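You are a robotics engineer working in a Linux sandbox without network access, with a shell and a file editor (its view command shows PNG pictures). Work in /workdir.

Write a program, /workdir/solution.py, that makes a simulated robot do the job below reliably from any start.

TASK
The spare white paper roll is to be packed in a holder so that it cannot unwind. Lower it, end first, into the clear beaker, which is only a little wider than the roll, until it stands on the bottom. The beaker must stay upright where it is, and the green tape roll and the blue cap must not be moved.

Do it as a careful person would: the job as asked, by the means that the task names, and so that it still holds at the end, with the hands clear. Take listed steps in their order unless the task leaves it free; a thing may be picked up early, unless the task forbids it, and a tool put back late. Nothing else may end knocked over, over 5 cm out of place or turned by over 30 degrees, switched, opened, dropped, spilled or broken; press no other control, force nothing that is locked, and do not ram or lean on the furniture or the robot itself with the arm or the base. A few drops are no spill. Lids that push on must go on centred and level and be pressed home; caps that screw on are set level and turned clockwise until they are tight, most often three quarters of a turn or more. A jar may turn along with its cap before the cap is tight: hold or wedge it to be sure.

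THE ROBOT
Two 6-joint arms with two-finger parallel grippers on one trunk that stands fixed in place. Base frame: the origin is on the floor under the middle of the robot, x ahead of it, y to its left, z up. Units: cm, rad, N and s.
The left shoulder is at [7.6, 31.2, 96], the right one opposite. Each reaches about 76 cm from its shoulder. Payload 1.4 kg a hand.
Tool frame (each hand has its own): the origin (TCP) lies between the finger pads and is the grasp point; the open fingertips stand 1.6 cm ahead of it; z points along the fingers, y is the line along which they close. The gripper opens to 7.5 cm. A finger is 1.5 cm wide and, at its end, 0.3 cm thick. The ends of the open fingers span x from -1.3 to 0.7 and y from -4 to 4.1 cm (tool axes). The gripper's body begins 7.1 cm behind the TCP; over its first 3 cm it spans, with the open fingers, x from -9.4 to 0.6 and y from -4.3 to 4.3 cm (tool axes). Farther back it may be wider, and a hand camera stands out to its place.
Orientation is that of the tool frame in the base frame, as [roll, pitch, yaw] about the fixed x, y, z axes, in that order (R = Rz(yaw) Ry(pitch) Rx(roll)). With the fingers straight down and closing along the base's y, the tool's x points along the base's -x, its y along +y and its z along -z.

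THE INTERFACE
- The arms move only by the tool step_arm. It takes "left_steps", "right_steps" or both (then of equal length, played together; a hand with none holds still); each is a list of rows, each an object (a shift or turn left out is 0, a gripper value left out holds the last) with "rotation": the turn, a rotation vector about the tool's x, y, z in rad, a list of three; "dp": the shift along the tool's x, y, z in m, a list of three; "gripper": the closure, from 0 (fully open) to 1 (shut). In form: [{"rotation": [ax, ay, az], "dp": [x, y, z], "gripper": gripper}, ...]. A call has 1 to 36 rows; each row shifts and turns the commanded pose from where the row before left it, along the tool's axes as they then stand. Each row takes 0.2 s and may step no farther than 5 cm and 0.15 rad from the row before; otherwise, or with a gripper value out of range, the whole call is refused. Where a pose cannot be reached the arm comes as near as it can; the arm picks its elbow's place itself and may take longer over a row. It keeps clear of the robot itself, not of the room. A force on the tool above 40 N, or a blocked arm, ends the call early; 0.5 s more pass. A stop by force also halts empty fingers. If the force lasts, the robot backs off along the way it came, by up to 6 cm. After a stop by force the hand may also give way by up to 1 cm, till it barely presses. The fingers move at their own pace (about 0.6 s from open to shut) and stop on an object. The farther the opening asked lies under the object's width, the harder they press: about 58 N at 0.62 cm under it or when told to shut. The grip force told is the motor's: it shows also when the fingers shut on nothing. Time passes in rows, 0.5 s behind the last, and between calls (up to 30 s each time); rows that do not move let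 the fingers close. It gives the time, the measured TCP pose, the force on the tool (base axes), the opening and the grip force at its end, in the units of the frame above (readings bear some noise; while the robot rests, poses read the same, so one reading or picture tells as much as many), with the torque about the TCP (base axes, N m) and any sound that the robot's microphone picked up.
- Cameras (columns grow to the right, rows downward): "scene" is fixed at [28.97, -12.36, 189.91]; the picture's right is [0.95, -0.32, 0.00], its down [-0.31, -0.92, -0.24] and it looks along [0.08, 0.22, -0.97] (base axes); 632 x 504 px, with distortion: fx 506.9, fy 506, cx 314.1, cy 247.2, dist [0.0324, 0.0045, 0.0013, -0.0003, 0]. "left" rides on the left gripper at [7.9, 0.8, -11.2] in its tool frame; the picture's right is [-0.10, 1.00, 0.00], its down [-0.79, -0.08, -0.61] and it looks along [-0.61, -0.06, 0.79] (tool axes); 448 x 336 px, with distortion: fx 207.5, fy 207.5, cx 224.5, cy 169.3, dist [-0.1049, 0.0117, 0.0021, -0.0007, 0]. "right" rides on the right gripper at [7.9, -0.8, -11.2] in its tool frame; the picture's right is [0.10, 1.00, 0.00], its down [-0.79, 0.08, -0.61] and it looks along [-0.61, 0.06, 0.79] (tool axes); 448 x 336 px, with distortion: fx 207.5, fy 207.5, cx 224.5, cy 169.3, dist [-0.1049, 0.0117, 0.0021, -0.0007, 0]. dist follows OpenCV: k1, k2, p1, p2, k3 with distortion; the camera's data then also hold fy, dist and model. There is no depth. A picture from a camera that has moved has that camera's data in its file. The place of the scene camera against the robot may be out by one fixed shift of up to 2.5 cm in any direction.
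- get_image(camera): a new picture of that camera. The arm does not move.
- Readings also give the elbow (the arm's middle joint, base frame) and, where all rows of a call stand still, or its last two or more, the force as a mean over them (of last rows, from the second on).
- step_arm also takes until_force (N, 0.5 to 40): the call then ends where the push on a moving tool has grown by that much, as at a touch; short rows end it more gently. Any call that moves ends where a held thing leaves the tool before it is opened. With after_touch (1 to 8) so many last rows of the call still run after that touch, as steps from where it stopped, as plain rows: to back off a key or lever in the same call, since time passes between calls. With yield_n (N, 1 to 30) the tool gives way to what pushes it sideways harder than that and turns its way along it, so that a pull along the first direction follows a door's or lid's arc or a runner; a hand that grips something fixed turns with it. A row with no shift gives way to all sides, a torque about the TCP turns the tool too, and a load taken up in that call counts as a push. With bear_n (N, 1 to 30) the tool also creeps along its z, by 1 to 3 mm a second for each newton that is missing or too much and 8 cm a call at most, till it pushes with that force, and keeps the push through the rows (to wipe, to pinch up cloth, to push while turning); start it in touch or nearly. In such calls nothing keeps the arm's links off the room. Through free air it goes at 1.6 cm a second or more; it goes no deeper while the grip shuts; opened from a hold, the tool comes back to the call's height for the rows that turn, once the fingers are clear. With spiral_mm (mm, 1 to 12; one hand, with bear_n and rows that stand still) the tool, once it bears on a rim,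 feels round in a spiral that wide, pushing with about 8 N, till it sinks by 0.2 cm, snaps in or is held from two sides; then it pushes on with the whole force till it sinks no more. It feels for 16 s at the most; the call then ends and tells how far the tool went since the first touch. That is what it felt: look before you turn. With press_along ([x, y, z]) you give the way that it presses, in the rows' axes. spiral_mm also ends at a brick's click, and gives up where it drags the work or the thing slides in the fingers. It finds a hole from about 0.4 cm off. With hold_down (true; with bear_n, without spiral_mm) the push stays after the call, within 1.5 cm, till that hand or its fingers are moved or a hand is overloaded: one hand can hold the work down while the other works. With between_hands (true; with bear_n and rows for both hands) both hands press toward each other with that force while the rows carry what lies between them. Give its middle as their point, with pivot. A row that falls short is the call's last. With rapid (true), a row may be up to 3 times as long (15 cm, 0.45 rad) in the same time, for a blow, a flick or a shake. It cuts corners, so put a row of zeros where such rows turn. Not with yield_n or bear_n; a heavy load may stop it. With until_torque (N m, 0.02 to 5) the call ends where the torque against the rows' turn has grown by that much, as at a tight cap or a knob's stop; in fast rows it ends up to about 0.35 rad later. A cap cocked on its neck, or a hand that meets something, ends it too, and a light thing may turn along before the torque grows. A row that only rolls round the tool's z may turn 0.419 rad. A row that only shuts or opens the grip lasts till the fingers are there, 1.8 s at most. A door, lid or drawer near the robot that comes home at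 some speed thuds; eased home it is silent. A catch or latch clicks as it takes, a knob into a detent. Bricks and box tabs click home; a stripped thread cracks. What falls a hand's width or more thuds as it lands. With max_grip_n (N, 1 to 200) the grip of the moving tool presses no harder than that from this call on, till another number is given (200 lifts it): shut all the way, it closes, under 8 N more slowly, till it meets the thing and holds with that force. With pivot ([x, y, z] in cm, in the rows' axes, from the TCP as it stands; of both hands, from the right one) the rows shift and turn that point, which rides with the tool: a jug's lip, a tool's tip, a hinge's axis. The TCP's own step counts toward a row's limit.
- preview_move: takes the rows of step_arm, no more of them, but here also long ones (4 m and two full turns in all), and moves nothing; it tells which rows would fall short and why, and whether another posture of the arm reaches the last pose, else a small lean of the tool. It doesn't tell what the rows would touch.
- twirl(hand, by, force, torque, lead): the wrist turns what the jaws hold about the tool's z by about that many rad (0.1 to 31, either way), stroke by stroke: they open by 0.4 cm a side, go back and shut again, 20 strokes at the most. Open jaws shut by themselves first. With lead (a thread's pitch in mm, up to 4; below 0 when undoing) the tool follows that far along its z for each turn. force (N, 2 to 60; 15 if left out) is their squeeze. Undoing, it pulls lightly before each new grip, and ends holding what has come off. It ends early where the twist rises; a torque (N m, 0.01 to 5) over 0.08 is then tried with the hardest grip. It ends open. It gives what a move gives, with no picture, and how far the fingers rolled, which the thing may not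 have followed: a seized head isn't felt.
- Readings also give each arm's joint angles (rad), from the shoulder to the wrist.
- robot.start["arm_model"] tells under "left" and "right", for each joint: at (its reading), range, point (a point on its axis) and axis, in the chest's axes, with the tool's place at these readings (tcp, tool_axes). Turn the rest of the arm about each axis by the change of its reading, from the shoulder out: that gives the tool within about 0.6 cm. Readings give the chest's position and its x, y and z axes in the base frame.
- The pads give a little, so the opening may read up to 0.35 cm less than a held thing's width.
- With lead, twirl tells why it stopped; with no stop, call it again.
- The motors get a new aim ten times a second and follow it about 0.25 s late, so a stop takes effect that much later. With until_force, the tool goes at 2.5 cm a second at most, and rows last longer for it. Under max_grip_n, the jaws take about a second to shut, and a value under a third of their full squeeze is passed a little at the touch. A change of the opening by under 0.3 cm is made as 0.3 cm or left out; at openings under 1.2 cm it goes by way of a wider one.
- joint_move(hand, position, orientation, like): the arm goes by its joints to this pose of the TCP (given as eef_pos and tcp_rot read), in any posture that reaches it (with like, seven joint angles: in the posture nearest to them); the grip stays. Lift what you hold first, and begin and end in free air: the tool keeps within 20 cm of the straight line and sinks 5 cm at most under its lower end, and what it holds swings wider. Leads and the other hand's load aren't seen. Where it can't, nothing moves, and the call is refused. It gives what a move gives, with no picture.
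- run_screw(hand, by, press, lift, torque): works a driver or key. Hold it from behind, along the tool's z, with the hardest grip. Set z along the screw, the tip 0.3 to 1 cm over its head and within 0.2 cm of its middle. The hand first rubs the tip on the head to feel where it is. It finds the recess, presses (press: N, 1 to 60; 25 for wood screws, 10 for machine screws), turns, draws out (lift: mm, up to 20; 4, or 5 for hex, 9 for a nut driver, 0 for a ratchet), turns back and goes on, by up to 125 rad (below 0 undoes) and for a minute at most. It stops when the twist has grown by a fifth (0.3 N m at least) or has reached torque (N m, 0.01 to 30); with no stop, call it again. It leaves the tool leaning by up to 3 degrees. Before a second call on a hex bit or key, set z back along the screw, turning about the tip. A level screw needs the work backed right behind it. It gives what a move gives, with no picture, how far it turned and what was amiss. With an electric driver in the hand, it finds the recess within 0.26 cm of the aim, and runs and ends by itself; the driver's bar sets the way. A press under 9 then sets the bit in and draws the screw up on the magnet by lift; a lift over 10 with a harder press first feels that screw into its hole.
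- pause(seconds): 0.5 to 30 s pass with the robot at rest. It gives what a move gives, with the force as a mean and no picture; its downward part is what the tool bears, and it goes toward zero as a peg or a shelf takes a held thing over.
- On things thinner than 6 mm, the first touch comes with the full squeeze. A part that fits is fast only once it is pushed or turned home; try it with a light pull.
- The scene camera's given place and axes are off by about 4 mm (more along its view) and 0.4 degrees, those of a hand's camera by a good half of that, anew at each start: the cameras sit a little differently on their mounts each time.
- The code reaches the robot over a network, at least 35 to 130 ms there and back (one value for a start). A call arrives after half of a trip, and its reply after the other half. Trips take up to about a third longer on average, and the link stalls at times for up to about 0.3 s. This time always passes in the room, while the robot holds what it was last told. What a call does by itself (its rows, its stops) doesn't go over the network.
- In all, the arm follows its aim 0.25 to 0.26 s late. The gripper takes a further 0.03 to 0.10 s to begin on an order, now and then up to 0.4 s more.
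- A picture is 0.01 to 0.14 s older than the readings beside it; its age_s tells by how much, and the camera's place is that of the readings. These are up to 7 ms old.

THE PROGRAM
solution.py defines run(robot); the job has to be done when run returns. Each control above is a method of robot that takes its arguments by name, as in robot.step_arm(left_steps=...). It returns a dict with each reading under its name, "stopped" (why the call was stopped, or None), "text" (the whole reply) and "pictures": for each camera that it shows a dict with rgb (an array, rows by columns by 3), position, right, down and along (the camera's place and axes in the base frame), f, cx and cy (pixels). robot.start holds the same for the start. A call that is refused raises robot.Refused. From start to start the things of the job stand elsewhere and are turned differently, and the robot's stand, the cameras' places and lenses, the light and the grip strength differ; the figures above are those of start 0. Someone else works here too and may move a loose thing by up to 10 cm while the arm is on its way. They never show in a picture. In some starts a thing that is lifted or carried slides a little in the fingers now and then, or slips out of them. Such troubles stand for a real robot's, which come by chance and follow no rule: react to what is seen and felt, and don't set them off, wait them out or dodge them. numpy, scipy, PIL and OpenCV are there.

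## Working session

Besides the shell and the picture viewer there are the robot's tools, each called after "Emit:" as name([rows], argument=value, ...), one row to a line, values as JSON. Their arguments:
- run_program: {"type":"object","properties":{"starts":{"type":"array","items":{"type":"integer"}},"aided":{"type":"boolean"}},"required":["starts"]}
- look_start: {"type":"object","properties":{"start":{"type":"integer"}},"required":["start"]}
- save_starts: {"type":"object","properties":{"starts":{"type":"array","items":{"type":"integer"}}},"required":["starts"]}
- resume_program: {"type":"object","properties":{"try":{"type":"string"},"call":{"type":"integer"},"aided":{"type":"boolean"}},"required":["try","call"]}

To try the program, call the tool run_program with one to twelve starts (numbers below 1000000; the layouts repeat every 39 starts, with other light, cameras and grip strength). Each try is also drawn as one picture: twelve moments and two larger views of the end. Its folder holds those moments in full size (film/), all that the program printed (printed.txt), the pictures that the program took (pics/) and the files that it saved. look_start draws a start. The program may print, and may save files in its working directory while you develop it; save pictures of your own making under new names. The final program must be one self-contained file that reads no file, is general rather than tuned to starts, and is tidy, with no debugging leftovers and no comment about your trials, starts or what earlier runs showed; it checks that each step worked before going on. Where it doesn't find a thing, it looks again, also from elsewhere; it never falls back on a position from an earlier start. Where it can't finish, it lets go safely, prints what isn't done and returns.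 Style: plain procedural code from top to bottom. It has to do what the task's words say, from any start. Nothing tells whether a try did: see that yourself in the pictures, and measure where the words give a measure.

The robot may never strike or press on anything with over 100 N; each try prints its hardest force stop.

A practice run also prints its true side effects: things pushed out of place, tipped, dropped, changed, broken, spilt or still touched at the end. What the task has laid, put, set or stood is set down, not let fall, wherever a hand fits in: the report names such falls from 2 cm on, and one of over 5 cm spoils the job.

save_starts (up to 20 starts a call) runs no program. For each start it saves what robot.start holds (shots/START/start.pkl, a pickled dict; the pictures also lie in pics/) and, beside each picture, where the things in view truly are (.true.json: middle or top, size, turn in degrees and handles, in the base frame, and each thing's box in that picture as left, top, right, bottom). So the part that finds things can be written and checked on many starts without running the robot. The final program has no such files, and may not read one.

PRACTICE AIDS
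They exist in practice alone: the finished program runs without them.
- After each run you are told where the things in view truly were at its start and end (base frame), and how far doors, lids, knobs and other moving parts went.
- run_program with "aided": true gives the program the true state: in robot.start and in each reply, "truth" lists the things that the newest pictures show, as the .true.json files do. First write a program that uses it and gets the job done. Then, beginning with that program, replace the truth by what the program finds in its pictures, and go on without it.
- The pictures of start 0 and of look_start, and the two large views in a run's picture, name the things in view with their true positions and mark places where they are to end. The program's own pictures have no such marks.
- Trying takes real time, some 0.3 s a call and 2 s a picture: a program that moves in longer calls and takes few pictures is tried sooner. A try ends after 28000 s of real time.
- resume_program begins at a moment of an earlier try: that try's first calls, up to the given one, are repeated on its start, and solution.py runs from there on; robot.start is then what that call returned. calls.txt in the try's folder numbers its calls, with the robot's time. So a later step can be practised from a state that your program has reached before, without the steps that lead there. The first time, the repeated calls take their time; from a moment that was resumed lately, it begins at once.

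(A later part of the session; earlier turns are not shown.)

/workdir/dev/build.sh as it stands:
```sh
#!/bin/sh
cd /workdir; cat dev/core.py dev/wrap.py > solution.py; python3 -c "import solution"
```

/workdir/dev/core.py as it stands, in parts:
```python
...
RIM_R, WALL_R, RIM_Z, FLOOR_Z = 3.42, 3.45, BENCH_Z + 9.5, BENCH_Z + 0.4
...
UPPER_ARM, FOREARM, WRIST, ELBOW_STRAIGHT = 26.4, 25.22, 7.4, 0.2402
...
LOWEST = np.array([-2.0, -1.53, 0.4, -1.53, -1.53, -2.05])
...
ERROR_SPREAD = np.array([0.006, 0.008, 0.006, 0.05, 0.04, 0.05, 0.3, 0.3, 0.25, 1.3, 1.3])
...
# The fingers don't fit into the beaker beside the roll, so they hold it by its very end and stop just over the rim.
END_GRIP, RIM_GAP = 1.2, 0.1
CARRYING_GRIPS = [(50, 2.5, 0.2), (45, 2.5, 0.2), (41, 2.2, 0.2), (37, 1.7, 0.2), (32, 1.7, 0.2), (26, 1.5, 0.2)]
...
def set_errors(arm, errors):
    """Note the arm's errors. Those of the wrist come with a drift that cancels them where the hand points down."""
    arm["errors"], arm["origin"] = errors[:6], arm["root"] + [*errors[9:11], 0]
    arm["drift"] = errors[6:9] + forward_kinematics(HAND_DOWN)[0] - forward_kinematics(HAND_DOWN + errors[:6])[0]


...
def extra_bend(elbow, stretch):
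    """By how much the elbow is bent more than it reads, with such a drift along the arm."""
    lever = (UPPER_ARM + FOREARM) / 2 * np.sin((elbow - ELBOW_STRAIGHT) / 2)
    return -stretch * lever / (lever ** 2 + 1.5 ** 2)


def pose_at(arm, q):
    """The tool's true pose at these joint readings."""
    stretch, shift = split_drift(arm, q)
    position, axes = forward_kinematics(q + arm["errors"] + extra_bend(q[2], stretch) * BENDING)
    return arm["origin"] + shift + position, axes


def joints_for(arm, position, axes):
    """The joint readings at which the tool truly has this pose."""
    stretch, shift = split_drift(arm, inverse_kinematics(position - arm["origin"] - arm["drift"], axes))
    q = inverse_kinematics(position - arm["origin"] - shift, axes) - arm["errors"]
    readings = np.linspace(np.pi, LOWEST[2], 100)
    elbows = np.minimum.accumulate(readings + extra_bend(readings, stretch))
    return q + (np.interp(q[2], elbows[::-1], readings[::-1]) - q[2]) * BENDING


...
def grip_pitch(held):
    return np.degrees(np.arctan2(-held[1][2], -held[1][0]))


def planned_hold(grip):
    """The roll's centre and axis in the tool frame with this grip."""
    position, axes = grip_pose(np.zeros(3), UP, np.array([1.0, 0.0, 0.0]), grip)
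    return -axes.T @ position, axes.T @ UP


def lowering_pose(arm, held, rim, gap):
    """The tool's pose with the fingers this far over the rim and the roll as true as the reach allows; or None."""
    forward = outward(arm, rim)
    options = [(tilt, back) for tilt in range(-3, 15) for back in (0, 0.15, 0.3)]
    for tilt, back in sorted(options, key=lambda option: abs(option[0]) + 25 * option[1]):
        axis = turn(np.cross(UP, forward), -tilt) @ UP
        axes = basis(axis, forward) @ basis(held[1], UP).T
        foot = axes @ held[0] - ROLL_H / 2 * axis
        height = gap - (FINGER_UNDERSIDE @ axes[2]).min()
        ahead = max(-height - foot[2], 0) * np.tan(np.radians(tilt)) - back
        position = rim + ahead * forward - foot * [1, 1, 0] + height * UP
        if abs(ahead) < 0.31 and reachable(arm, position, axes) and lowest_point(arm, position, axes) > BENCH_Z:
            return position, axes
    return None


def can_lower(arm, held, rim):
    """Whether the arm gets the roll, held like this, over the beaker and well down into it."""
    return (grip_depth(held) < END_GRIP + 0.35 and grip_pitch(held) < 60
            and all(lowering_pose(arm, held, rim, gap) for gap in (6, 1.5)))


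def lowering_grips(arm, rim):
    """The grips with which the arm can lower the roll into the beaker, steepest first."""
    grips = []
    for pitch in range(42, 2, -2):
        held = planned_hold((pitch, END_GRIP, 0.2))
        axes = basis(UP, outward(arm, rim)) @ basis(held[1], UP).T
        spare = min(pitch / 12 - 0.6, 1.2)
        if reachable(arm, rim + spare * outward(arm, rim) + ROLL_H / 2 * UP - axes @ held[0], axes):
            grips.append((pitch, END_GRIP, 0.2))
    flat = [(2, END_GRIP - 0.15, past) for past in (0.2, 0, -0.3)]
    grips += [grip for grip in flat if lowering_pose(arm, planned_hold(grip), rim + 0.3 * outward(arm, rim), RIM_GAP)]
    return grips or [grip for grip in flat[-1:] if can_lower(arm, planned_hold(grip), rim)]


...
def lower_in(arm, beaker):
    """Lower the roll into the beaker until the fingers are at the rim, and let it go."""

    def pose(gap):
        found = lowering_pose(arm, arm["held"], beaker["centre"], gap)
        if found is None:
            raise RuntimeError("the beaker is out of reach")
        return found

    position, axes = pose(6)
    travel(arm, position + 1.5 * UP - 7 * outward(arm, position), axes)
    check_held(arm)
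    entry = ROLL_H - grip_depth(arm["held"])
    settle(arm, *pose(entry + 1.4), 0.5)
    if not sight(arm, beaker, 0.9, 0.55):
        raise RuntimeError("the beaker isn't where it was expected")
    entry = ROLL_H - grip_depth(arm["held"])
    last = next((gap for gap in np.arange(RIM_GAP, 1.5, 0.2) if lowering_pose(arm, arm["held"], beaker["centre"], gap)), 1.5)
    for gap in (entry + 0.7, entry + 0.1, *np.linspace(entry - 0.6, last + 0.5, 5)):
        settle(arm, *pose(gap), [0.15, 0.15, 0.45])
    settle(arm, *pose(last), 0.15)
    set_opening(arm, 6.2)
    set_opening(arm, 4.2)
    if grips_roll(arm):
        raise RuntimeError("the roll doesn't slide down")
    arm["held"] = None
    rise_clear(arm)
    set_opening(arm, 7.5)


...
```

```bash
cd /workdir/dev; python3 - <<'EOF'
s=open('core.py').read()
a='''    readings = np.linspace(np.pi, LOWEST[2], 100)
    elbows = np.minimum.accumulate(readings + extra_bend(readings, stretch))
'''
b='''    readings = np.linspace(np.pi, LOWEST[2], 200)
    elbows = np.minimum.accumulate(readings + extra_bend(readings, stretch)).clip(ELBOW_STRAIGHT + 0.06)
'''
assert a in s; open('core.py','w').write(s.replace(a,b))
EOF
cat q11.py; cat > q21.py <<'EOF'
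import sys,pickle,glob,json; sys.path.insert(0,'.')
from core import *
np.set_printoptions(precision=2, suppress=True, linewidth=220)
def things(s):
    T=json.load(open(f'../shots/{s}/pics/000_scene.true.json')); T=T if isinstance(T,list) else T.get('things',T)
    return {t['name']:t for t in T}
def mk(side,deg):
    arm={"root":np.array([6.,30*side,96]),"side":side}; e=0*ERROR_SPREAD; e[3]=np.radians(deg); e[6:9]=-.1,0,.1; set_errors(arm,e); return arm
if __name__=="__main__":
  rows=[]
  for s in range(39):
    b=things(s)['lab beaker']; y=np.radians(b['yaw']); rim=np.array(b['centre'])+[.2*np.cos(y),.2*np.sin(y),0]; rim[2]=RIM_Z
    d=[np.hypot(*(rim[:2]-[6,30*k])) for k in (1,-1)]; rows.append((min(d),max(d),s,1 if d[0]<d[1] else -1,rim))
  for d,d2,s,side,rim in sorted(rows,key=lambda r:-r[0])[:14]:
    out=[]
    for deg in (2,0,-1,-2,-3,-4,-5,-6):
        arm=mk(side,deg); g=lowering_grips(arm,rim); out.append('%d:%s'%(deg,'-' if not g else '%d/%.1f%s'%(g[0][0],g[0][2],'' if lowering_pose(arm,planned_hold(g[0]),rim,RIM_GAP) else 'p')))
    print(s,'%.1f %.1f'%(d,d2),side,rim,*out)
  arm=mk(1,-4)
  for el in (1.5,.9,.7,.6,.55,.5,.45):
    q=np.array([-.3,1.2,el,-.2,0,0]); p,A=pose_at(arm,q); print(el,p,joints_for(arm,p,A)-q,pose_at(arm,joints_for(arm,p,A))[0]-p)
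EOF
python3 q21.py
```

```text
import sys,json,pickle; sys.path.insert(0,'.')
from core import *
np.set_printoptions(precision=1, suppress=True, linewidth=200)
def mk(side): return {"name":"LR"[side<0],"side":side,"root":np.array([6.,30.*side,96]),"errors":np.zeros(9),"held":None,"camera":(np.array([7.9,0,-11.2]),None)}
for s in range(39):
    T={t["name"]:t for t in json.load(open(f"../shots/{s}/pics/000_scene.true.json"))["things"]}
    st=pickle.load(open(f"../shots/{s}/start.pkl","rb")); view=make_view(st["pictures"]["scene"])
    if "paper roll" not in T or "lab beaker" not in T: print(s,"hidden"); continue
    roll={**STANDING_ROLL,"centre":np.array(T["paper roll"]["centre"])}; rim=np.array(T["lab beaker"]["centre"])*[1,1,0]+RIM_Z*UP
    arms=sorted([mk(1),mk(-1)],key=lambda a:np.linalg.norm(roll["centre"]-a["root"]))
    for a,o in (arms,arms[::-1]):
        p=plan_pick(a,roll,rim,view)
        if p: break
    d=can_lower(a,planned_hold(p[2]),rim)
    print(s,roll["centre"][:2],rim[:2],a["name"],p[2],"direct" if d else ("-> ",lowering_grips(o,rim)[:1], "self", lowering_grips(a,rim)[:1]), "dist", np.array([np.hypot(*(rim-x["root"])[:2]) for x in (a,o)]))Traceback (most recent call last):
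  File "/workdir/dev/q21.py", line 17, in <module>
    arm=mk(side,deg); g=lowering_grips(arm,rim); out.append('%d:%s'%(deg,'-' if not g else '%d/%.1f%s'%(g[0][0],g[0][2],'' if lowering_pose(arm,planned_hold(g[0]),rim,RIM_GAP) else 'p')))
                        ~~~~~~~~~~~~~~^^^^^^^^^
  File "/workdir/dev/core.py", line 646, in lowering_grips
    grips += [grip for grip in flat if lowering_pose(arm, planned_hold(grip), rim + 0.3 * outward(arm, rim), RIM_GAP)]
                                       ~~~~~~~~~~~~~^^^^^^^^^^^^^^^^^^^^^^^^^^^^^^^^^^^^^^^^^^^^^^^^^^^^^^^^^^^^^^^^^
  File "/workdir/dev/core.py", line 625, in lowering_pose
    if abs(ahead) < 0.31 and reachable(arm, position, axes) and lowest_point(arm, position, axes) > BENCH_Z:
                                                                ~~~~~~~~~~~~^^^^^^^^^^^^^^^^^^^^^
  File "/workdir/dev/core.py", line 345, in lowest_point
    balls = np.vstack([HAND_BALLS, [*arm["held"][0], 3.5]]) if arm["held"] else HAND_BALLS
                                                               ~~~^^^^^^^^
KeyError: 'held'
```

```bash
cd /workdir/dev; sed -i 's/"side":side}; e=0/"side":side,"held":None}; e=0/' q21.py; python3 q21.py; cat x1.py; ls ../runs | tail -20
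```

```text
20 77.3 82.9 -1 [79.98 -7.51 99.5 ] 2:2/0.2 0:2/0.2 -1:2/0.0 -2:2/-0.3 -3:2/-0.3p -4:- -5:- -6:-
14 77.2 83.7 -1 [80.22 -8.78 99.5 ] 2:2/0.2 0:2/0.2 -1:2/0.2 -2:2/-0.3 -3:2/-0.3p -4:- -5:- -6:-
28 77.1 77.4 -1 [77.21 -0.38 99.5 ] 2:2/0.2 0:2/0.2 -1:2/0.2 -2:2/-0.3 -3:2/-0.3p -4:2/-0.3p -5:- -6:-
12 76.7 79.9 -1 [78.18 -4.19 99.5 ] 2:4/0.2 0:2/0.2 -1:2/0.2 -2:2/0.2 -3:2/-0.3 -4:2/-0.3p -5:- -6:-
22 75.3 77.7 -1 [76.31 -3.04 99.5 ] 2:8/0.2 0:6/0.2 -1:4/0.2 -2:4/0.2 -3:2/0.2 -4:2/0.2 -5:2/-0.3 -6:2/-0.3p
30 72.6 75.2 -1 [73.49 -3.15 99.5 ] 2:14/0.2 0:12/0.2 -1:12/0.2 -2:10/0.2 -3:10/0.2 -4:8/0.2 -5:6/0.2 -6:2/0.2
18 71.4 72.3 1 [71.24  1.09 99.5 ] 2:16/0.2 0:16/0.2 -1:14/0.2 -2:14/0.2 -3:12/0.2 -4:10/0.2 -5:8/0.2 -6:6/0.2
3 68.8 71.8 1 [69.49  3.48 99.5 ] 2:22/0.2 0:20/0.2 -1:20/0.2 -2:20/0.2 -3:18/0.2 -4:16/0.2 -5:14/0.2 -6:12/0.2
11 68.0 77.4 -1 [ 71.39 -11.38  99.5 ] 2:24/0.2 0:22/0.2 -1:22/0.2 -2:20/0.2 -3:20/0.2 -4:18/0.2 -5:16/0.2 -6:14/0.2
1 67.0 73.8 -1 [69.28 -7.98 99.5 ] 2:26/0.2 0:24/0.2 -1:24/0.2 -2:22/0.2 -3:22/0.2 -4:20/0.2 -5:18/0.2 -6:16/0.2
15 66.3 69.5 1 [66.79  3.65 99.5 ] 2:28/0.2 0:26/0.2 -1:26/0.2 -2:24/0.2 -3:24/0.2 -4:22/0.2 -5:20/0.2 -6:18/0.2
6 66.1 68.8 -1 [66.37 -3.01 99.5 ] 2:28/0.2 0:26/0.2 -1:26/0.2 -2:24/0.2 -3:24/0.2 -4:22/0.2 -5:20/0.2 -6:18/0.2
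19 66.0 71.0 1 [67.32  5.69 99.5 ] 2:28/0.2 0:26/0.2 -1:26/0.2 -2:26/0.2 -3:24/0.2 -4:22/0.2 -5:20/0.2 -6:20/0.2
16 65.6 71.0 -1 [67.11 -6.07 99.5 ] 2:28/0.2 0:28/0.2 -1:26/0.2 -2:26/0.2 -3:24/0.2 -4:24/0.2 -5:22/0.2 -6:20/0.2
1.5 [56.58 13.8  65.28] [-0.  0. -0. -0.  0. -0.] [-0.  0. -0.]
0.9 [73.66  8.52 88.32] [ 0.  0. -0.  0. -0.  0.] [ 0. -0. -0.]
0.7 [75.98  7.8  97.83] [ 0.  0. -0.  0.  0. -0.] [ 0. -0.  0.]
0.6 [ 76.39   7.67 102.7 ] [ 0.  0. -0.  0. -0. -0.] [ 0. -0.  0.]
0.55 [ 76.38   7.68 105.15] [ 0.  0. -0.  0. -0. -0.] [ 0. -0.  0.]
0.5 [ 76.23   7.72 107.58] [ 0.    0.05 -0.1   0.05 -0.    0.  ] [-0.06  0.02 -0.01]
0.45 [ 75.95   7.81 110.  ] [-0.   -0.04  0.09 -0.04  0.    0.  ] [ 0. -0.  0.]

np.set_printoptions(precision=2, suppress=True, linewidth=200)
def run(robot):
    arm = {"robot": robot, "name": "right", "side": -1, "root": np.array([6.0, -30.0, 96.0]), "reply": robot.start, "errors": np.zeros(9), "sightings": [], "slack": 0.0, "held": None}
    take_aim(arm); c=np.array([2.42,.03,1.68]); log=[]
    def look(tag):
        q0=joints(arm); r=robot.get_image(camera="right"); arm["reply"]=r if "right_joint angles" in r else arm["reply"]; q=joints(arm)
        t=[x for x in r["truth"] if x["name"]=="paper roll"][0]; p,A=tool_pose(arm)
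        print(tag,"aim",arm["aim"][1:4].round(3),"q",np.array2string(q[1:4],precision=3),"dq %.3f"%np.abs(q-q0).max(),"read",p+A@c,"eef-fk",reading(arm,"eef_pos")-p,"true-read",np.array(t["centre"])-p-A@c,"tilt",t["tilt"],"elb",reading(arm,"elbow"))
    def raw(q):
        t=np.linspace(0,1,12); path=[forward_kinematics(arm["aim"]+(q-arm["aim"])*s) for s in t*t*(3-2*t)]
        arm["aim"]=q; play(arm,[{"dp": (a.T @ (y - p) / 100).tolist(), "rotation": Rotation.from_matrix(a.T @ b).as_rotvec().tolist()} for (p, a), (y, b) in zip(path, path[1:])])
    def Q(el,dz=0):
        s=1.32-dz/77-.49*(el-.24)
        return np.array([.28,s,el,np.pi/2-dz/77-s-el-.03,0,0])
    for el in (1.6,1.2,.9,.7,.55,.45,.38,.3,.38,.45,.55,.7,.9):
        raw(Q(el,3)); look("el %.2f"%el)
    for el in (.9,.42):
      for dz in (6,4,3,2,3,4,5,6):
        raw(Q(el,dz)); look("el %.2f dz %d"%(el,dz))
014_start27
014_start28
014_start3
014_start6
014_start7
014_start8
014_start9
015_start1
015_start10
015_start20
015_start25
015_start3
015_start35
016_start12
016_start14
016_start20
016_start22
016_start28
016_start7
017_start20
```

```bash
cd /workdir/dev; python3 - <<'EOF'
s=open('core.py').read()
def rep(a,b):
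    global s
    assert s.count(a)==1,(a,s.count(a)); s=s.replace(a,b)
rep('''            and all(lowering_pose(arm, held, rim, gap) for gap in (6, 1.5)))''','''            and all(lowering_pose(arm, held, rim, gap) for gap in (6, WIDEST_GAP)))''')
rep('''for past in (0.2, 0, -0.3)]''','''for past in (0.2, 0, -0.3, -0.55, -0.8)]''')
rep('''    last = next((gap for gap in np.arange(RIM_GAP, 1.5, 0.2) if lowering_pose(arm, arm["held"], beaker["centre"], gap)), 1.5)
''','''    gaps = np.arange(RIM_GAP, WIDEST_GAP, 0.2)
    last = next((gap for gap in gaps if lowering_pose(arm, arm["held"], beaker["centre"], gap)), WIDEST_GAP)
''')
rep('''END_GRIP, RIM_GAP = 1.2, 0.1''','''END_GRIP, RIM_GAP, WIDEST_GAP = 1.2, 0.1, 2.4''')
rep('''range(-3, 15) for back''','''range(-3, 17) for back''')
open('core.py','w').write(s)
EOF
python3 q21.py | head -6; cd ..; sh dev/build.sh
```

```text
20 77.3 82.9 -1 [79.98 -7.51 99.5 ] 2:2/0.2 0:2/0.2 -1:2/0.0 -2:2/-0.6 -3:2/-0.8 -4:2/-0.8p -5:2/-0.8p -6:-
14 77.2 83.7 -1 [80.22 -8.78 99.5 ] 2:2/0.2 0:2/0.2 -1:2/0.2 -2:2/-0.3 -3:2/-0.8 -4:2/-0.8p -5:2/-0.8p -6:-
28 77.1 77.4 -1 [77.21 -0.38 99.5 ] 2:2/0.2 0:2/0.2 -1:2/0.2 -2:2/-0.3 -3:2/-0.8 -4:2/-0.8p -5:2/-0.8p -6:-
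12 76.7 79.9 -1 [78.18 -4.19 99.5 ] 2:4/0.2 0:2/0.2 -1:2/0.2 -2:2/0.2 -3:2/-0.6 -4:2/-0.8p -5:2/-0.8p -6:2/-0.8p
22 75.3 77.7 -1 [76.31 -3.04 99.5 ] 2:8/0.2 0:6/0.2 -1:4/0.2 -2:4/0.2 -3:2/0.2 -4:2/0.2 -5:2/-0.6 -6:2/-0.8p
30 72.6 75.2 -1 [73.49 -3.15 99.5 ] 2:14/0.2 0:12/0.2 -1:12/0.2 -2:10/0.2 -3:10/0.2 -4:8/0.2 -5:6/0.2 -6:2/0.2
```

Emit:
run_program(starts=[20,14,3,30], aided=true)

```text
start 20: the program ran to its end; ended at 517 s after 167 calls; force stops 0; side effects: none; picture: runs/018_start20/film.png
truly, at the start (base frame, cm): paper roll middle [61.8, 8.4, 92.8], turned 8.0 degrees; lab beaker middle [79.8, -7.6, 94.7], turned 26.0 degrees; insulating tape middle [76.0, 13.9, 90.9], turned 164.0 degrees; cap middle [68.0, 27.7, 91.3], turned -90.0 degrees
truly, at the end (base frame, cm): paper roll middle [80.5, -7.5, 93.2], turned 171.0 degrees; lab beaker middle [80.1, -7.5, 94.7], turned 26.0 degrees; insulating tape middle [76.0, 13.9, 90.9], turned 164.0 degrees; cap middle [68.0, 27.7, 91.3], turned -90.0 degrees
  plan (array([ 0.93, -0.37,  0.  ]), (50, 2.5, 0.2))
== close_in 162.3 (50, 2.5, 0.2)
== close_in 211.3 (2, 1.05, -0.8)
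Trouble: the roll isn't in the fingers.
== close_in 406.7 (2, 1.05, -0.8)
  RELEASE roll-rim [-0.58 -0.29  0.43] tilts 169 0 fall 6.8 meant [-0.37 -0.14  0.79] depth 1.06
Done: the roll stands on the bottom of the beaker.

start 14: the program ran to its end; ended at 310 s after 108 calls; force stops 0; side effects: none; picture: runs/018_start14/film.png
truly, at the start (base frame, cm): paper roll middle [59.8, 20.6, 92.8], turned 103.0 degrees; lab beaker middle [80.3, -8.6, 94.7], turned -115.0 degrees; insulating tape middle [80.6, 25.4, 90.9], turned 169.0 degrees; cap middle [68.5, 21.5, 91.3], turned -90.0 degrees
truly, at the end (base frame, cm): paper roll middle [80.0, -8.9, 93.2], turned 84.0 degrees; lab beaker middle [80.3, -8.7, 94.7], turned -116.0 degrees; insulating tape middle [80.6, 25.4, 90.9], turned 169.0 degrees; cap middle [68.5, 21.5, 91.3], turned -90.0 degrees; blue crate middle [60.5, -63.5, 95.2], turned -90.0 degrees
  plan (array([ 0.99, -0.17,  0.  ]), (50, 2.5, 0.2))
== close_in 159.0 (50, 2.5, 0.2)
== close_in 202.4 (2, 1.05, 0.2)
  RELEASE roll-rim [-0.31 -0.12 -1.57] tilts 178 0 fall 4.8 meant [-0.11  0.02 -1.44] depth 1.01
Done: the roll stands on the bottom of the beaker.

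start 3: the program ran to its end; ended at 318 s after 107 calls; force stops 0; side effects: none; picture: runs/018_start3/film.png
truly, at the start (base frame, cm): paper roll middle [50.7, 15.8, 92.8], turned -145.0 degrees; lab beaker middle [69.4, 3.3, 94.7], turned 62.0 degrees; insulating tape middle [73.8, 31.9, 90.9], turned 117.0 degrees; cap middle [58.0, 31.8, 91.3], turned -90.0 degrees; blue crate middle [55.5, -48.5, 95.2], turned -90.0 degrees
truly, at the end (base frame, cm): paper roll middle [69.4, 3.8, 93.2], turned -21.0 degrees; lab beaker middle [69.3, 3.8, 94.7], turned 60.0 degrees; insulating tape middle [73.8, 31.9, 90.9], turned 117.0 degrees; cap middle [58.0, 31.8, 91.3], turned -90.0 degrees; blue crate middle [55.5, -48.5, 95.2], turned -90.0 degrees
  plan (array([ 0.95, -0.3 ,  0.  ]), (50, 2.5, 0.2))
== close_in 162.3 (50, 2.5, 0.2)
== close_in 208.5 (12, 1.2, 0.2)
  RELEASE roll-rim [-0.19 -0.08 -1.97] tilts 179 0 fall 4.3 meant [ 0.05  0.16 -1.84] depth 0.97
Done: the roll stands on the bottom of the beaker.

start 30: the program ran to its end; ended at 318 s after 109 calls; force stops 0; side effects: none; picture: runs/018_start30/film.png
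truly, at the start (base frame, cm): paper roll middle [65.8, 23.6, 92.8], turned -87.0 degrees; lab beaker middle [73.3, -3.1, 94.7], turned -15.0 degrees; insulating tape middle [73.9, 30.4, 90.9], turned -94.0 degrees; cap middle [64.4, 31.5, 91.3], turned -90.0 degrees; blue crate middle [55.5, -53.5, 95.2], turned -90.0 degrees
truly, at the end (base frame, cm): paper roll middle [73.5, -3.3, 93.2], turned -76.0 degrees; lab beaker middle [73.3, -3.1, 94.7], turned -15.0 degrees; insulating tape middle [73.9, 30.4, 90.9], turned -94.0 degrees; cap middle [64.4, 31.5, 91.3], turned -90.0 degrees; blue crate middle [55.5, -53.5, 95.2], turned -90.0 degrees
  plan (array([ 0.99, -0.11,  0.  ]), (50, 2.5, 0.2))
== close_in 165.3 (50, 2.5, 0.2)
== close_in 210.2 (12, 1.2, 0.2)
  RELEASE roll-rim [ 0.01 -0.15 -1.37] tilts 179 0 fall 4.9 meant [ 0.   -0.07 -1.37] depth 1.34
Done: the roll stands on the bottom of the beaker.
```

```bash
cd /workdir; cut -c1-210 runs/018_start20/out.txt | sed -n 20,200p
```

```text
     errors [-0.   -0.07 -0.02 -3.95 -1.15 -1.54] drift [-1.65  0.46  0.27] origin [0.06 0.03 0.  ] thing [80.63 -7.76 99.5 ]
== pick 149.2 
== close_in 162.3 (50, 2.5, 0.2)
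  settle [58.3   9.82 99.38] [0.34] first [-0.17 -0.12 -0.27] last [-0.17 -0.12 -0.27] F [ 7.2 -2.8  2.1] q3 0.93 pitch 50.0
  fit#11 left roll s=2.49 at [62.28  8.16 92.82] moved [ 0.01 -0.08 -0.03] daxis [-0.01 -0.01 -0.  ] err [ 0.48 -0.24 -0.01]
     errors [ 0.01  0.02 -0.01  0.37 -1.88 -2.21] drift [0.16 0.71 0.04] origin [ 0.22 -0.05  0.  ] thing [62.27  8.24 92.85]
  settle [60.1   9.11 97.08] [0.15] first [-0.13 -0.03 -0.07] last [-0.13 -0.03 -0.07] F [-12.3   6.2  -4.3] q3 0.88 pitch 50.0
  fit#12 left roll s=2.32 at [62.27  8.09 92.7 ] moved [-0.   -0.15 -0.15] daxis [-0. -0. -0.] err [ 0.47 -0.31 -0.13]
     errors [ 0.01 -0.07 -0.01  0.5  -2.3  -2.11] drift [0.21 0.83 0.04] origin [0.28 0.03 0.  ] thing [62.26  8.27 92.85]
  settle [61.88  8.42 94.78] [0.21, 0.47, 0.27, 0.18, 0.1] first [-0.   -0.02  0.21] last [-0.06  0.02  0.08] F [-4.6  1.2 -1.5] q3 0.76 pitch 50.0
  fit#13 left roll s=1.93 at [62.19  8.17 92.95] moved [-0.07 -0.09  0.1 ] daxis [ 0. -0. -0.] err [ 0.39 -0.23  0.12]
     errors [ 0.02 -0.02 -0.01  0.41 -2.71 -1.9 ] drift [0.18 0.93 0.02] origin [0.35 0.11 0.  ] thing [62.26  8.28 92.85]
  opening 6 6.01
  opening 0 5.37
  fit#14 left roll s=1.76 at [62.37  8.37 92.93] moved [ 0.04 -0.05  0.08] daxis [-0.02  0.   -0.  ] err [ 0.47 -0.23  0.  ]
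  held left [ 0.97 -0.03  1.83] pitch 51.2 depth 2.41 w 5.37 t 182.6
  fit#15 left roll s=1.74 at [ 61.44   8.88 104.54] moved [-0.03 -0.01  0.  ] daxis [ 0. -0.  0.] err [ 0.54 -0.12  0.01]
  held left [ 0.98 -0.02  1.81] pitch 51.0 depth 2.42 w 5.37 t 185.8
== hand_over 185.8 
  fit#16 left roll s=2.03 at [ 52.93  -9.97 116.97] moved [-0.04 -0.03  0.02] daxis [-0.01 -0.01  0.01] err [ 0.43 -0.07  0.54]
  held left [ 0.94 -0.02  1.84] pitch 50.1 depth 2.42 w 5.37 t 197.2
  fit#17 right roll s=1.86 at [ 52.82  -9.6  116.1 ] moved [-0.12  0.37 -0.87] daxis [-0.02 -0.01  0.01] err [ 0.32  0.4  -0.33]
== close_in 211.3 (2, 1.05, -0.8)
  settle [ 49.42 -16.53 120.28] [0.26] first [-0.09  0.09  0.22] last [-0.09  0.09  0.22] F [ 6.8 -2.1  5.9] q3 0.77 pitch 39.8
  fit#18 right roll s=1.94 at [ 52.75  -9.57 116.23] moved [-0.06  0.03  0.13] daxis [ 0.01  0.01 -0.01] err [ 0.35  0.43 -0.2 ]
  settle [ 50.82 -14.72 118.46] [0.11] first [ 0.01 -0.   -0.11] last [ 0.01 -0.   -0.11] F [ 0.4 -1.1  1.9] q3 0.86 pitch 39.5
  fit#19 right roll s=1.88 at [ 52.89  -9.69 116.14] moved [ 0.14 -0.12 -0.1 ] daxis [-0.01  0.   -0.01] err [ 0.49  0.31 -0.29]
  settle [ 52.38 -13.02 116.44] [0.09] first [-0.   -0.01 -0.09] last [-0.   -0.01 -0.09] F [ 2.6 -1.2  1.4] q3 0.92 pitch 39.4
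  fit#20 right roll s=1.87 at [ 52.89  -9.68 116.14] moved [0.   0.01 0.01] daxis [ 0.  0. -0.] err [ 0.49  0.32 -0.29]
  opening 6 6.01
  opening 0 0.0
  opening 7.5 7.48
Trouble: the roll isn't in the fingers.
== withdraw 245.6 
  opening 7.5 7.48
  scan#22 beaker_score [80.65 -7.75 99.5 ] [ 0. -0.  1.] s=1.37 err [ 0.67 -0.24  0.  ]
== survey 271.9 
  fit#23 left roll s=1.89 at [ 69.82   2.64 115.19] moved [-0.04  0.11 -0.03] daxis [ 0.02 -0.05  0.01] err [ 0.42 -0.16  0.66]
  held left [ 1.04 -0.01  1.76] pitch 47.0 depth 2.40 w 5.37 t 293.8
  fit#24 left beak s=2.31 at [ 80.78  -6.49 100.2 ] moved [0.13 1.26 0.7 ] daxis [-0.05 -0.02 -0.  ] err [0.8  1.02 0.7 ]
     errors [-0.04  0.02  0.02  0.85 -0.71 -1.73] drift [ 0.37  0.32 -0.03] origin [ 0.12 -0.75  0.  ] thing [80.63 -7.64 99.5 ]
  fit#25 left roll s=1.91 at [ 62.17  -6.81 117.47] moved [ 0.02 -0.01  0.03] daxis [-0.01 -0.   -0.  ] err [ 0.97 -1.01 -0.06]
  held left [ 1.03 -0.03  1.77] pitch 47.5 depth 2.40 w 5.37 t 305.9
  fit#26 left beak s=2.38 at [80.54 -7.9  99.42] moved [-0.09 -0.26 -0.08] daxis [ 0.02 -0.02 -0.  ] err [ 0.56 -0.38 -0.08]
     errors [-0.04  0.05  0.01  0.52 -0.44 -1.86] drift [ 0.22  0.26 -0.04] origin [-0.06 -0.54  0.  ] thing [80.66 -7.67 99.5 ]
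== survey 325.9 
  fit#27 right beak s=2.61 at [80.18 -7.52 97.02] moved [-0.48  0.15 -2.48] daxis [ 0.09 -0.   -0.  ] err [ 0.2  -0.01 -2.48]
     errors [-0.03 -0.1  -0.05 -3.84 -0.46 -1.13] drift [-1.63  0.22  0.19] origin [ 0.43 -0.23  0.  ] thing [80.59 -7.72 99.5 ]
  fit#28 right beak s=2.76 at [80.88 -7.79 99.5 ] moved [ 0.3  -0.07  0.  ] daxis [-0.04 -0.03 -0.  ] err [ 0.9  -0.27  0.  ]
     errors [-0.01 -0.1  -0.02 -3.76 -1.09 -1.42] drift [-1.58  0.43  0.25] origin [ 0.12 -0.06  0.  ] thing [80.63 -7.74 99.5 ]
== hand_over 372.9 
  fit#29 left roll s=1.92 at [ 52.96 -10.01 117.08] moved [-0.02  0.02 -0.02] daxis [-0. -0.  0.] err [ 0.86 -1.41  0.55]
  held left [ 1.03 -0.03  1.76] pitch 47.2 depth 2.41 w 5.37 t 392.2
  fit#30 right roll s=2.02 at [ 52.47  -8.36 116.17] moved [-0.49  1.64 -0.92] daxis [-0.04 -0.01 -0.01] err [ 0.47  0.24 -0.36]
== close_in 406.7 (2, 1.05, -0.8)
  settle [ 49.03 -15.23 120.41] [0.13] first [ 0.03 -0.09  0.08] last [ 0.03 -0.09  0.08] F [ 5.9 -2.2  4.6] q3 0.81 pitch 40.3
  fit#31 right roll s=1.87 at [ 52.51  -8.36 116.08] moved [ 0.04  0.   -0.09] daxis [-0.02  0.01 -0.02] err [ 0.51  0.24 -0.45]
  settle [ 50.51 -13.46 118.37] [0.22] first [ 0.06 -0.05 -0.21] last [ 0.06 -0.05 -0.21] F [ 0.2 -1.4  2.2] q3 0.93 pitch 40.2
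  fit#32 right roll s=1.94 at [ 52.54  -8.45 116.13] moved [ 0.03 -0.08  0.05] daxis [-0.01  0.   -0.01] err [ 0.54  0.25 -0.4 ]
  settle [ 51.98 -11.77 116.47] [0.11, 0.15, 0.08] first [-0.03  0.02  0.11] last [0.07 0.03 0.03] F [1.4 0.  0.5] q3 0.96 pitch 40.1
  fit#33 right roll s=1.77 at [ 52.6   -8.55 116.25] moved [ 0.05 -0.11  0.12] daxis [-0.01  0.   -0.  ] err [ 0.6   0.15 -0.28]
  opening 6 5.98
  opening 0 5.32
  fit#34 right roll s=1.70 at [ 52.52  -7.9  116.52] moved [-0.02  0.65  0.32] daxis [ 0.1   0.14 -0.13] err [ 0.42  0.8  -0.01]
  held right [3.07 0.1  2.31] pitch -10.6 depth 0.51 w 5.32 t 425.1
  opening 7.5 7.46
  fit#35 right roll s=1.82 at [ 52.56  -8.55 116.22] moved [ 0.12 -0.66 -0.25] daxis [-0.09 -0.12  0.1 ] err [ 0.56  0.15 -0.01]
  held right [2.37 0.02 2.14] pitch -0.3 depth 1.03 w 5.32 t 449.7
== lower_in 449.7 
  fit#36 right roll s=1.98 at [ 73.49  -9.73 105.4 ] moved [0.02 0.01 0.02] daxis [-0.01 -0.   -0.  ] err [ 0.79 -0.13  0.07]
  held right [ 2.35 -0.    2.17] pitch 0.3 depth 1.04 w 5.32 t 465.2
  settle [ 77.65  -8.6  106.49] [0.33] first [-0.    0.18 -0.28] last [-0.    0.18 -0.28] F [-6.4 -2.7  0. ] q3 0.52 pitch -10.7
  fit#37 right roll s=1.86 at [ 80.09  -7.71 104.29] moved [-0.    0.02  0.02] daxis [-0.   -0.01 -0.  ] err [ 1.09 -0.11  0.26]
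  held right [2.34 0.02 2.17] pitch 0.5 depth 1.06 w 5.32 t 472.5
  fit#38 right beak s=0.82 at [80.94 -7.81 99.57] moved [ 0.3  -0.07  0.07] daxis [ 0.02  0.03 -0.  ] err [ 0.96 -0.3   0.07]
     errors [ 0.    0.1  -0.04 -4.29 -2.01 -0.95] drift [-1.86  0.64  0.23] origin [0.17 0.   0.  ] thing [80.62 -7.75 99.5 ]
  settle [ 77.48  -8.64 105.8 ] [1.09, 0.45] first [-0.25  0.21  1.04] last [ 0.12 -0.13 -0.42] F [-10.6  -3.1  -0.6] q3 0.58 pitch -12.5
  settle [ 77.56  -8.62 105.18] [0.03] first [-0.01  0.03 -0.  ] last [-0.01  0.03 -0.  ] F [1.4 0.7 0.9] q3 0.58 pitch -11.5
  settle [ 77.64  -8.6  104.47] [0.07] first [-0.03 -0.01  0.07] last [-0.03 -0.01  0.07] F [7.  2.8 0.5] q3 0.58 pitch -10.5
  settle [ 77.66  -8.59 104.06] [0.39] first [ 0.   -0.   -0.39] last [ 0.   -0.   -0.39] F [-2.4 -2.  -0.3] q3 0.58 pitch -10.5
  settle [ 77.74  -8.57 103.65] [0.08] first [-0.01 -0.01 -0.08] last [-0.01 -0.01 -0.08] F [-2.9 -1.3  0.9] q3 0.57 pitch -10.5
  settle [ 77.82  -8.54 103.24] [0.38] first [ 0.02  0.   -0.37] last [ 0.02  0.   -0.37] F [ 5.1  2.1 -0.1] q3 0.54 pitch -10.5
  settle [ 77.89  -8.52 102.83] [0.09] first [ 0.   -0.    0.09] last [ 0.   -0.    0.09] F [-0.3 -0.8  1. ] q3 0.51 pitch -10.5
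  settle [ 77.81  -8.55 102.31] [0.08] first [-0.   -0.01 -0.07] last [-0.   -0.01 -0.07] F [-5.5 -2.2  0.1] q3 0.59 pitch -8.5
  RELEASE roll-rim [-0.58 -0.29  0.43] tilts 169 0 fall 6.8 meant [-0.37 -0.14  0.79] depth 1.06
  opening 6.2 6.23
  opening 4.2 4.22
  opening 7.5 7.5
== check_packed 492.1 
  fit#40 right beak s=2.64 at [80.62 -7.64 99.37] moved [-0.    0.11 -0.13] daxis [ 0.02 -0.   -0.  ] err [ 0.34 -0.23 -0.13]
  fit#41 right roll s=2.11 at [81.2  -7.81 92.97] moved [ 0.69 -0.18 -0.15] daxis [-0.03 -0.01  0.  ] err [ 0.7  -0.31 -0.26]
Done: the roll stands on the bottom of the beaker.
```

View /workdir/runs/018_start20/film.png

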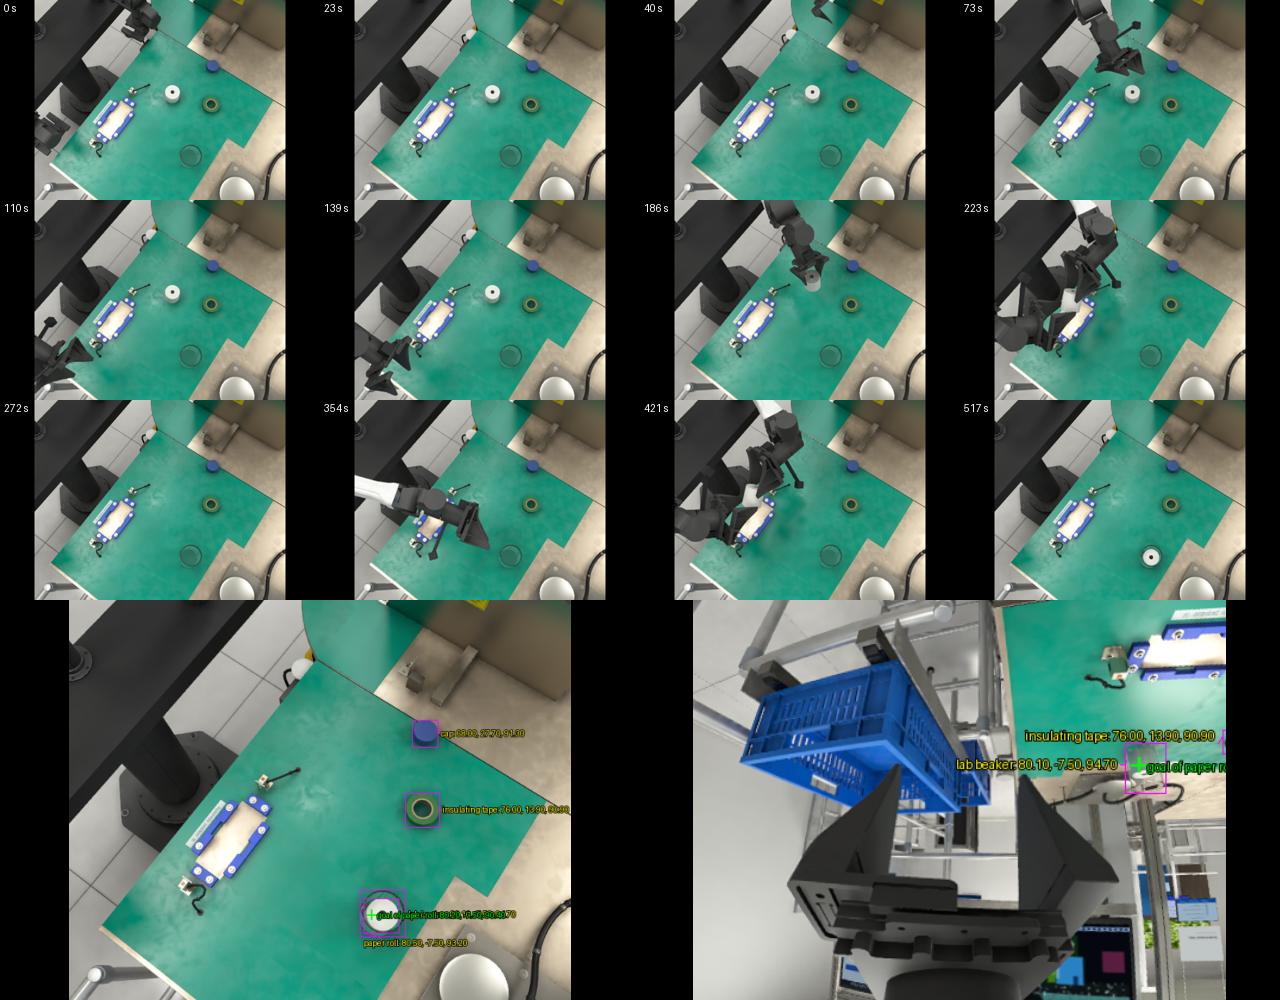

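```bash
cd /workdir/dev; cat > q22.py <<'EOF'
import sys,pickle,glob; sys.path.insert(0,'.')
from core import *
from PIL import Image
ims=[]
for r in ['018_start20','018_start14','018_start3','016_start7','016_start22','015_start25']:
    L=pickle.load(open(f'../runs/{r}/log.pkl','rb'))
    i=[k for k,e in enumerate(L) if e['kind']=='none']
    if not i: continue
    i=i[-1]; ims.append([L[i-1]['pic']['rgb'],L[i]['pic']['rgb']]); print(r,grip_pitch(L[i]['held']),L[i-1]['kind'],L[i-1]['fit'][2])
M=np.vstack([np.hstack(sum(ims[k:k+2],[])) for k in range(0,len(ims)-1,2)])
Image.fromarray(M).save('m.png')
EOF
python3 q22.py
```

```text
018_start20 0.5034615419437216 beaker_score 0.8185173339394841
018_start14 -0.6719344128130175 beaker_score 1.0232771012690558
018_start3 12.760421360046069 beaker_score 1.2426787964949702
016_start7 37.16080655741358 beaker_score 1.629918938700629
016_start22 6.004962516504971 beaker_score 1.8543787175292168
015_start25 35.97789708534374 beaker_score 2.2173665454169322
```

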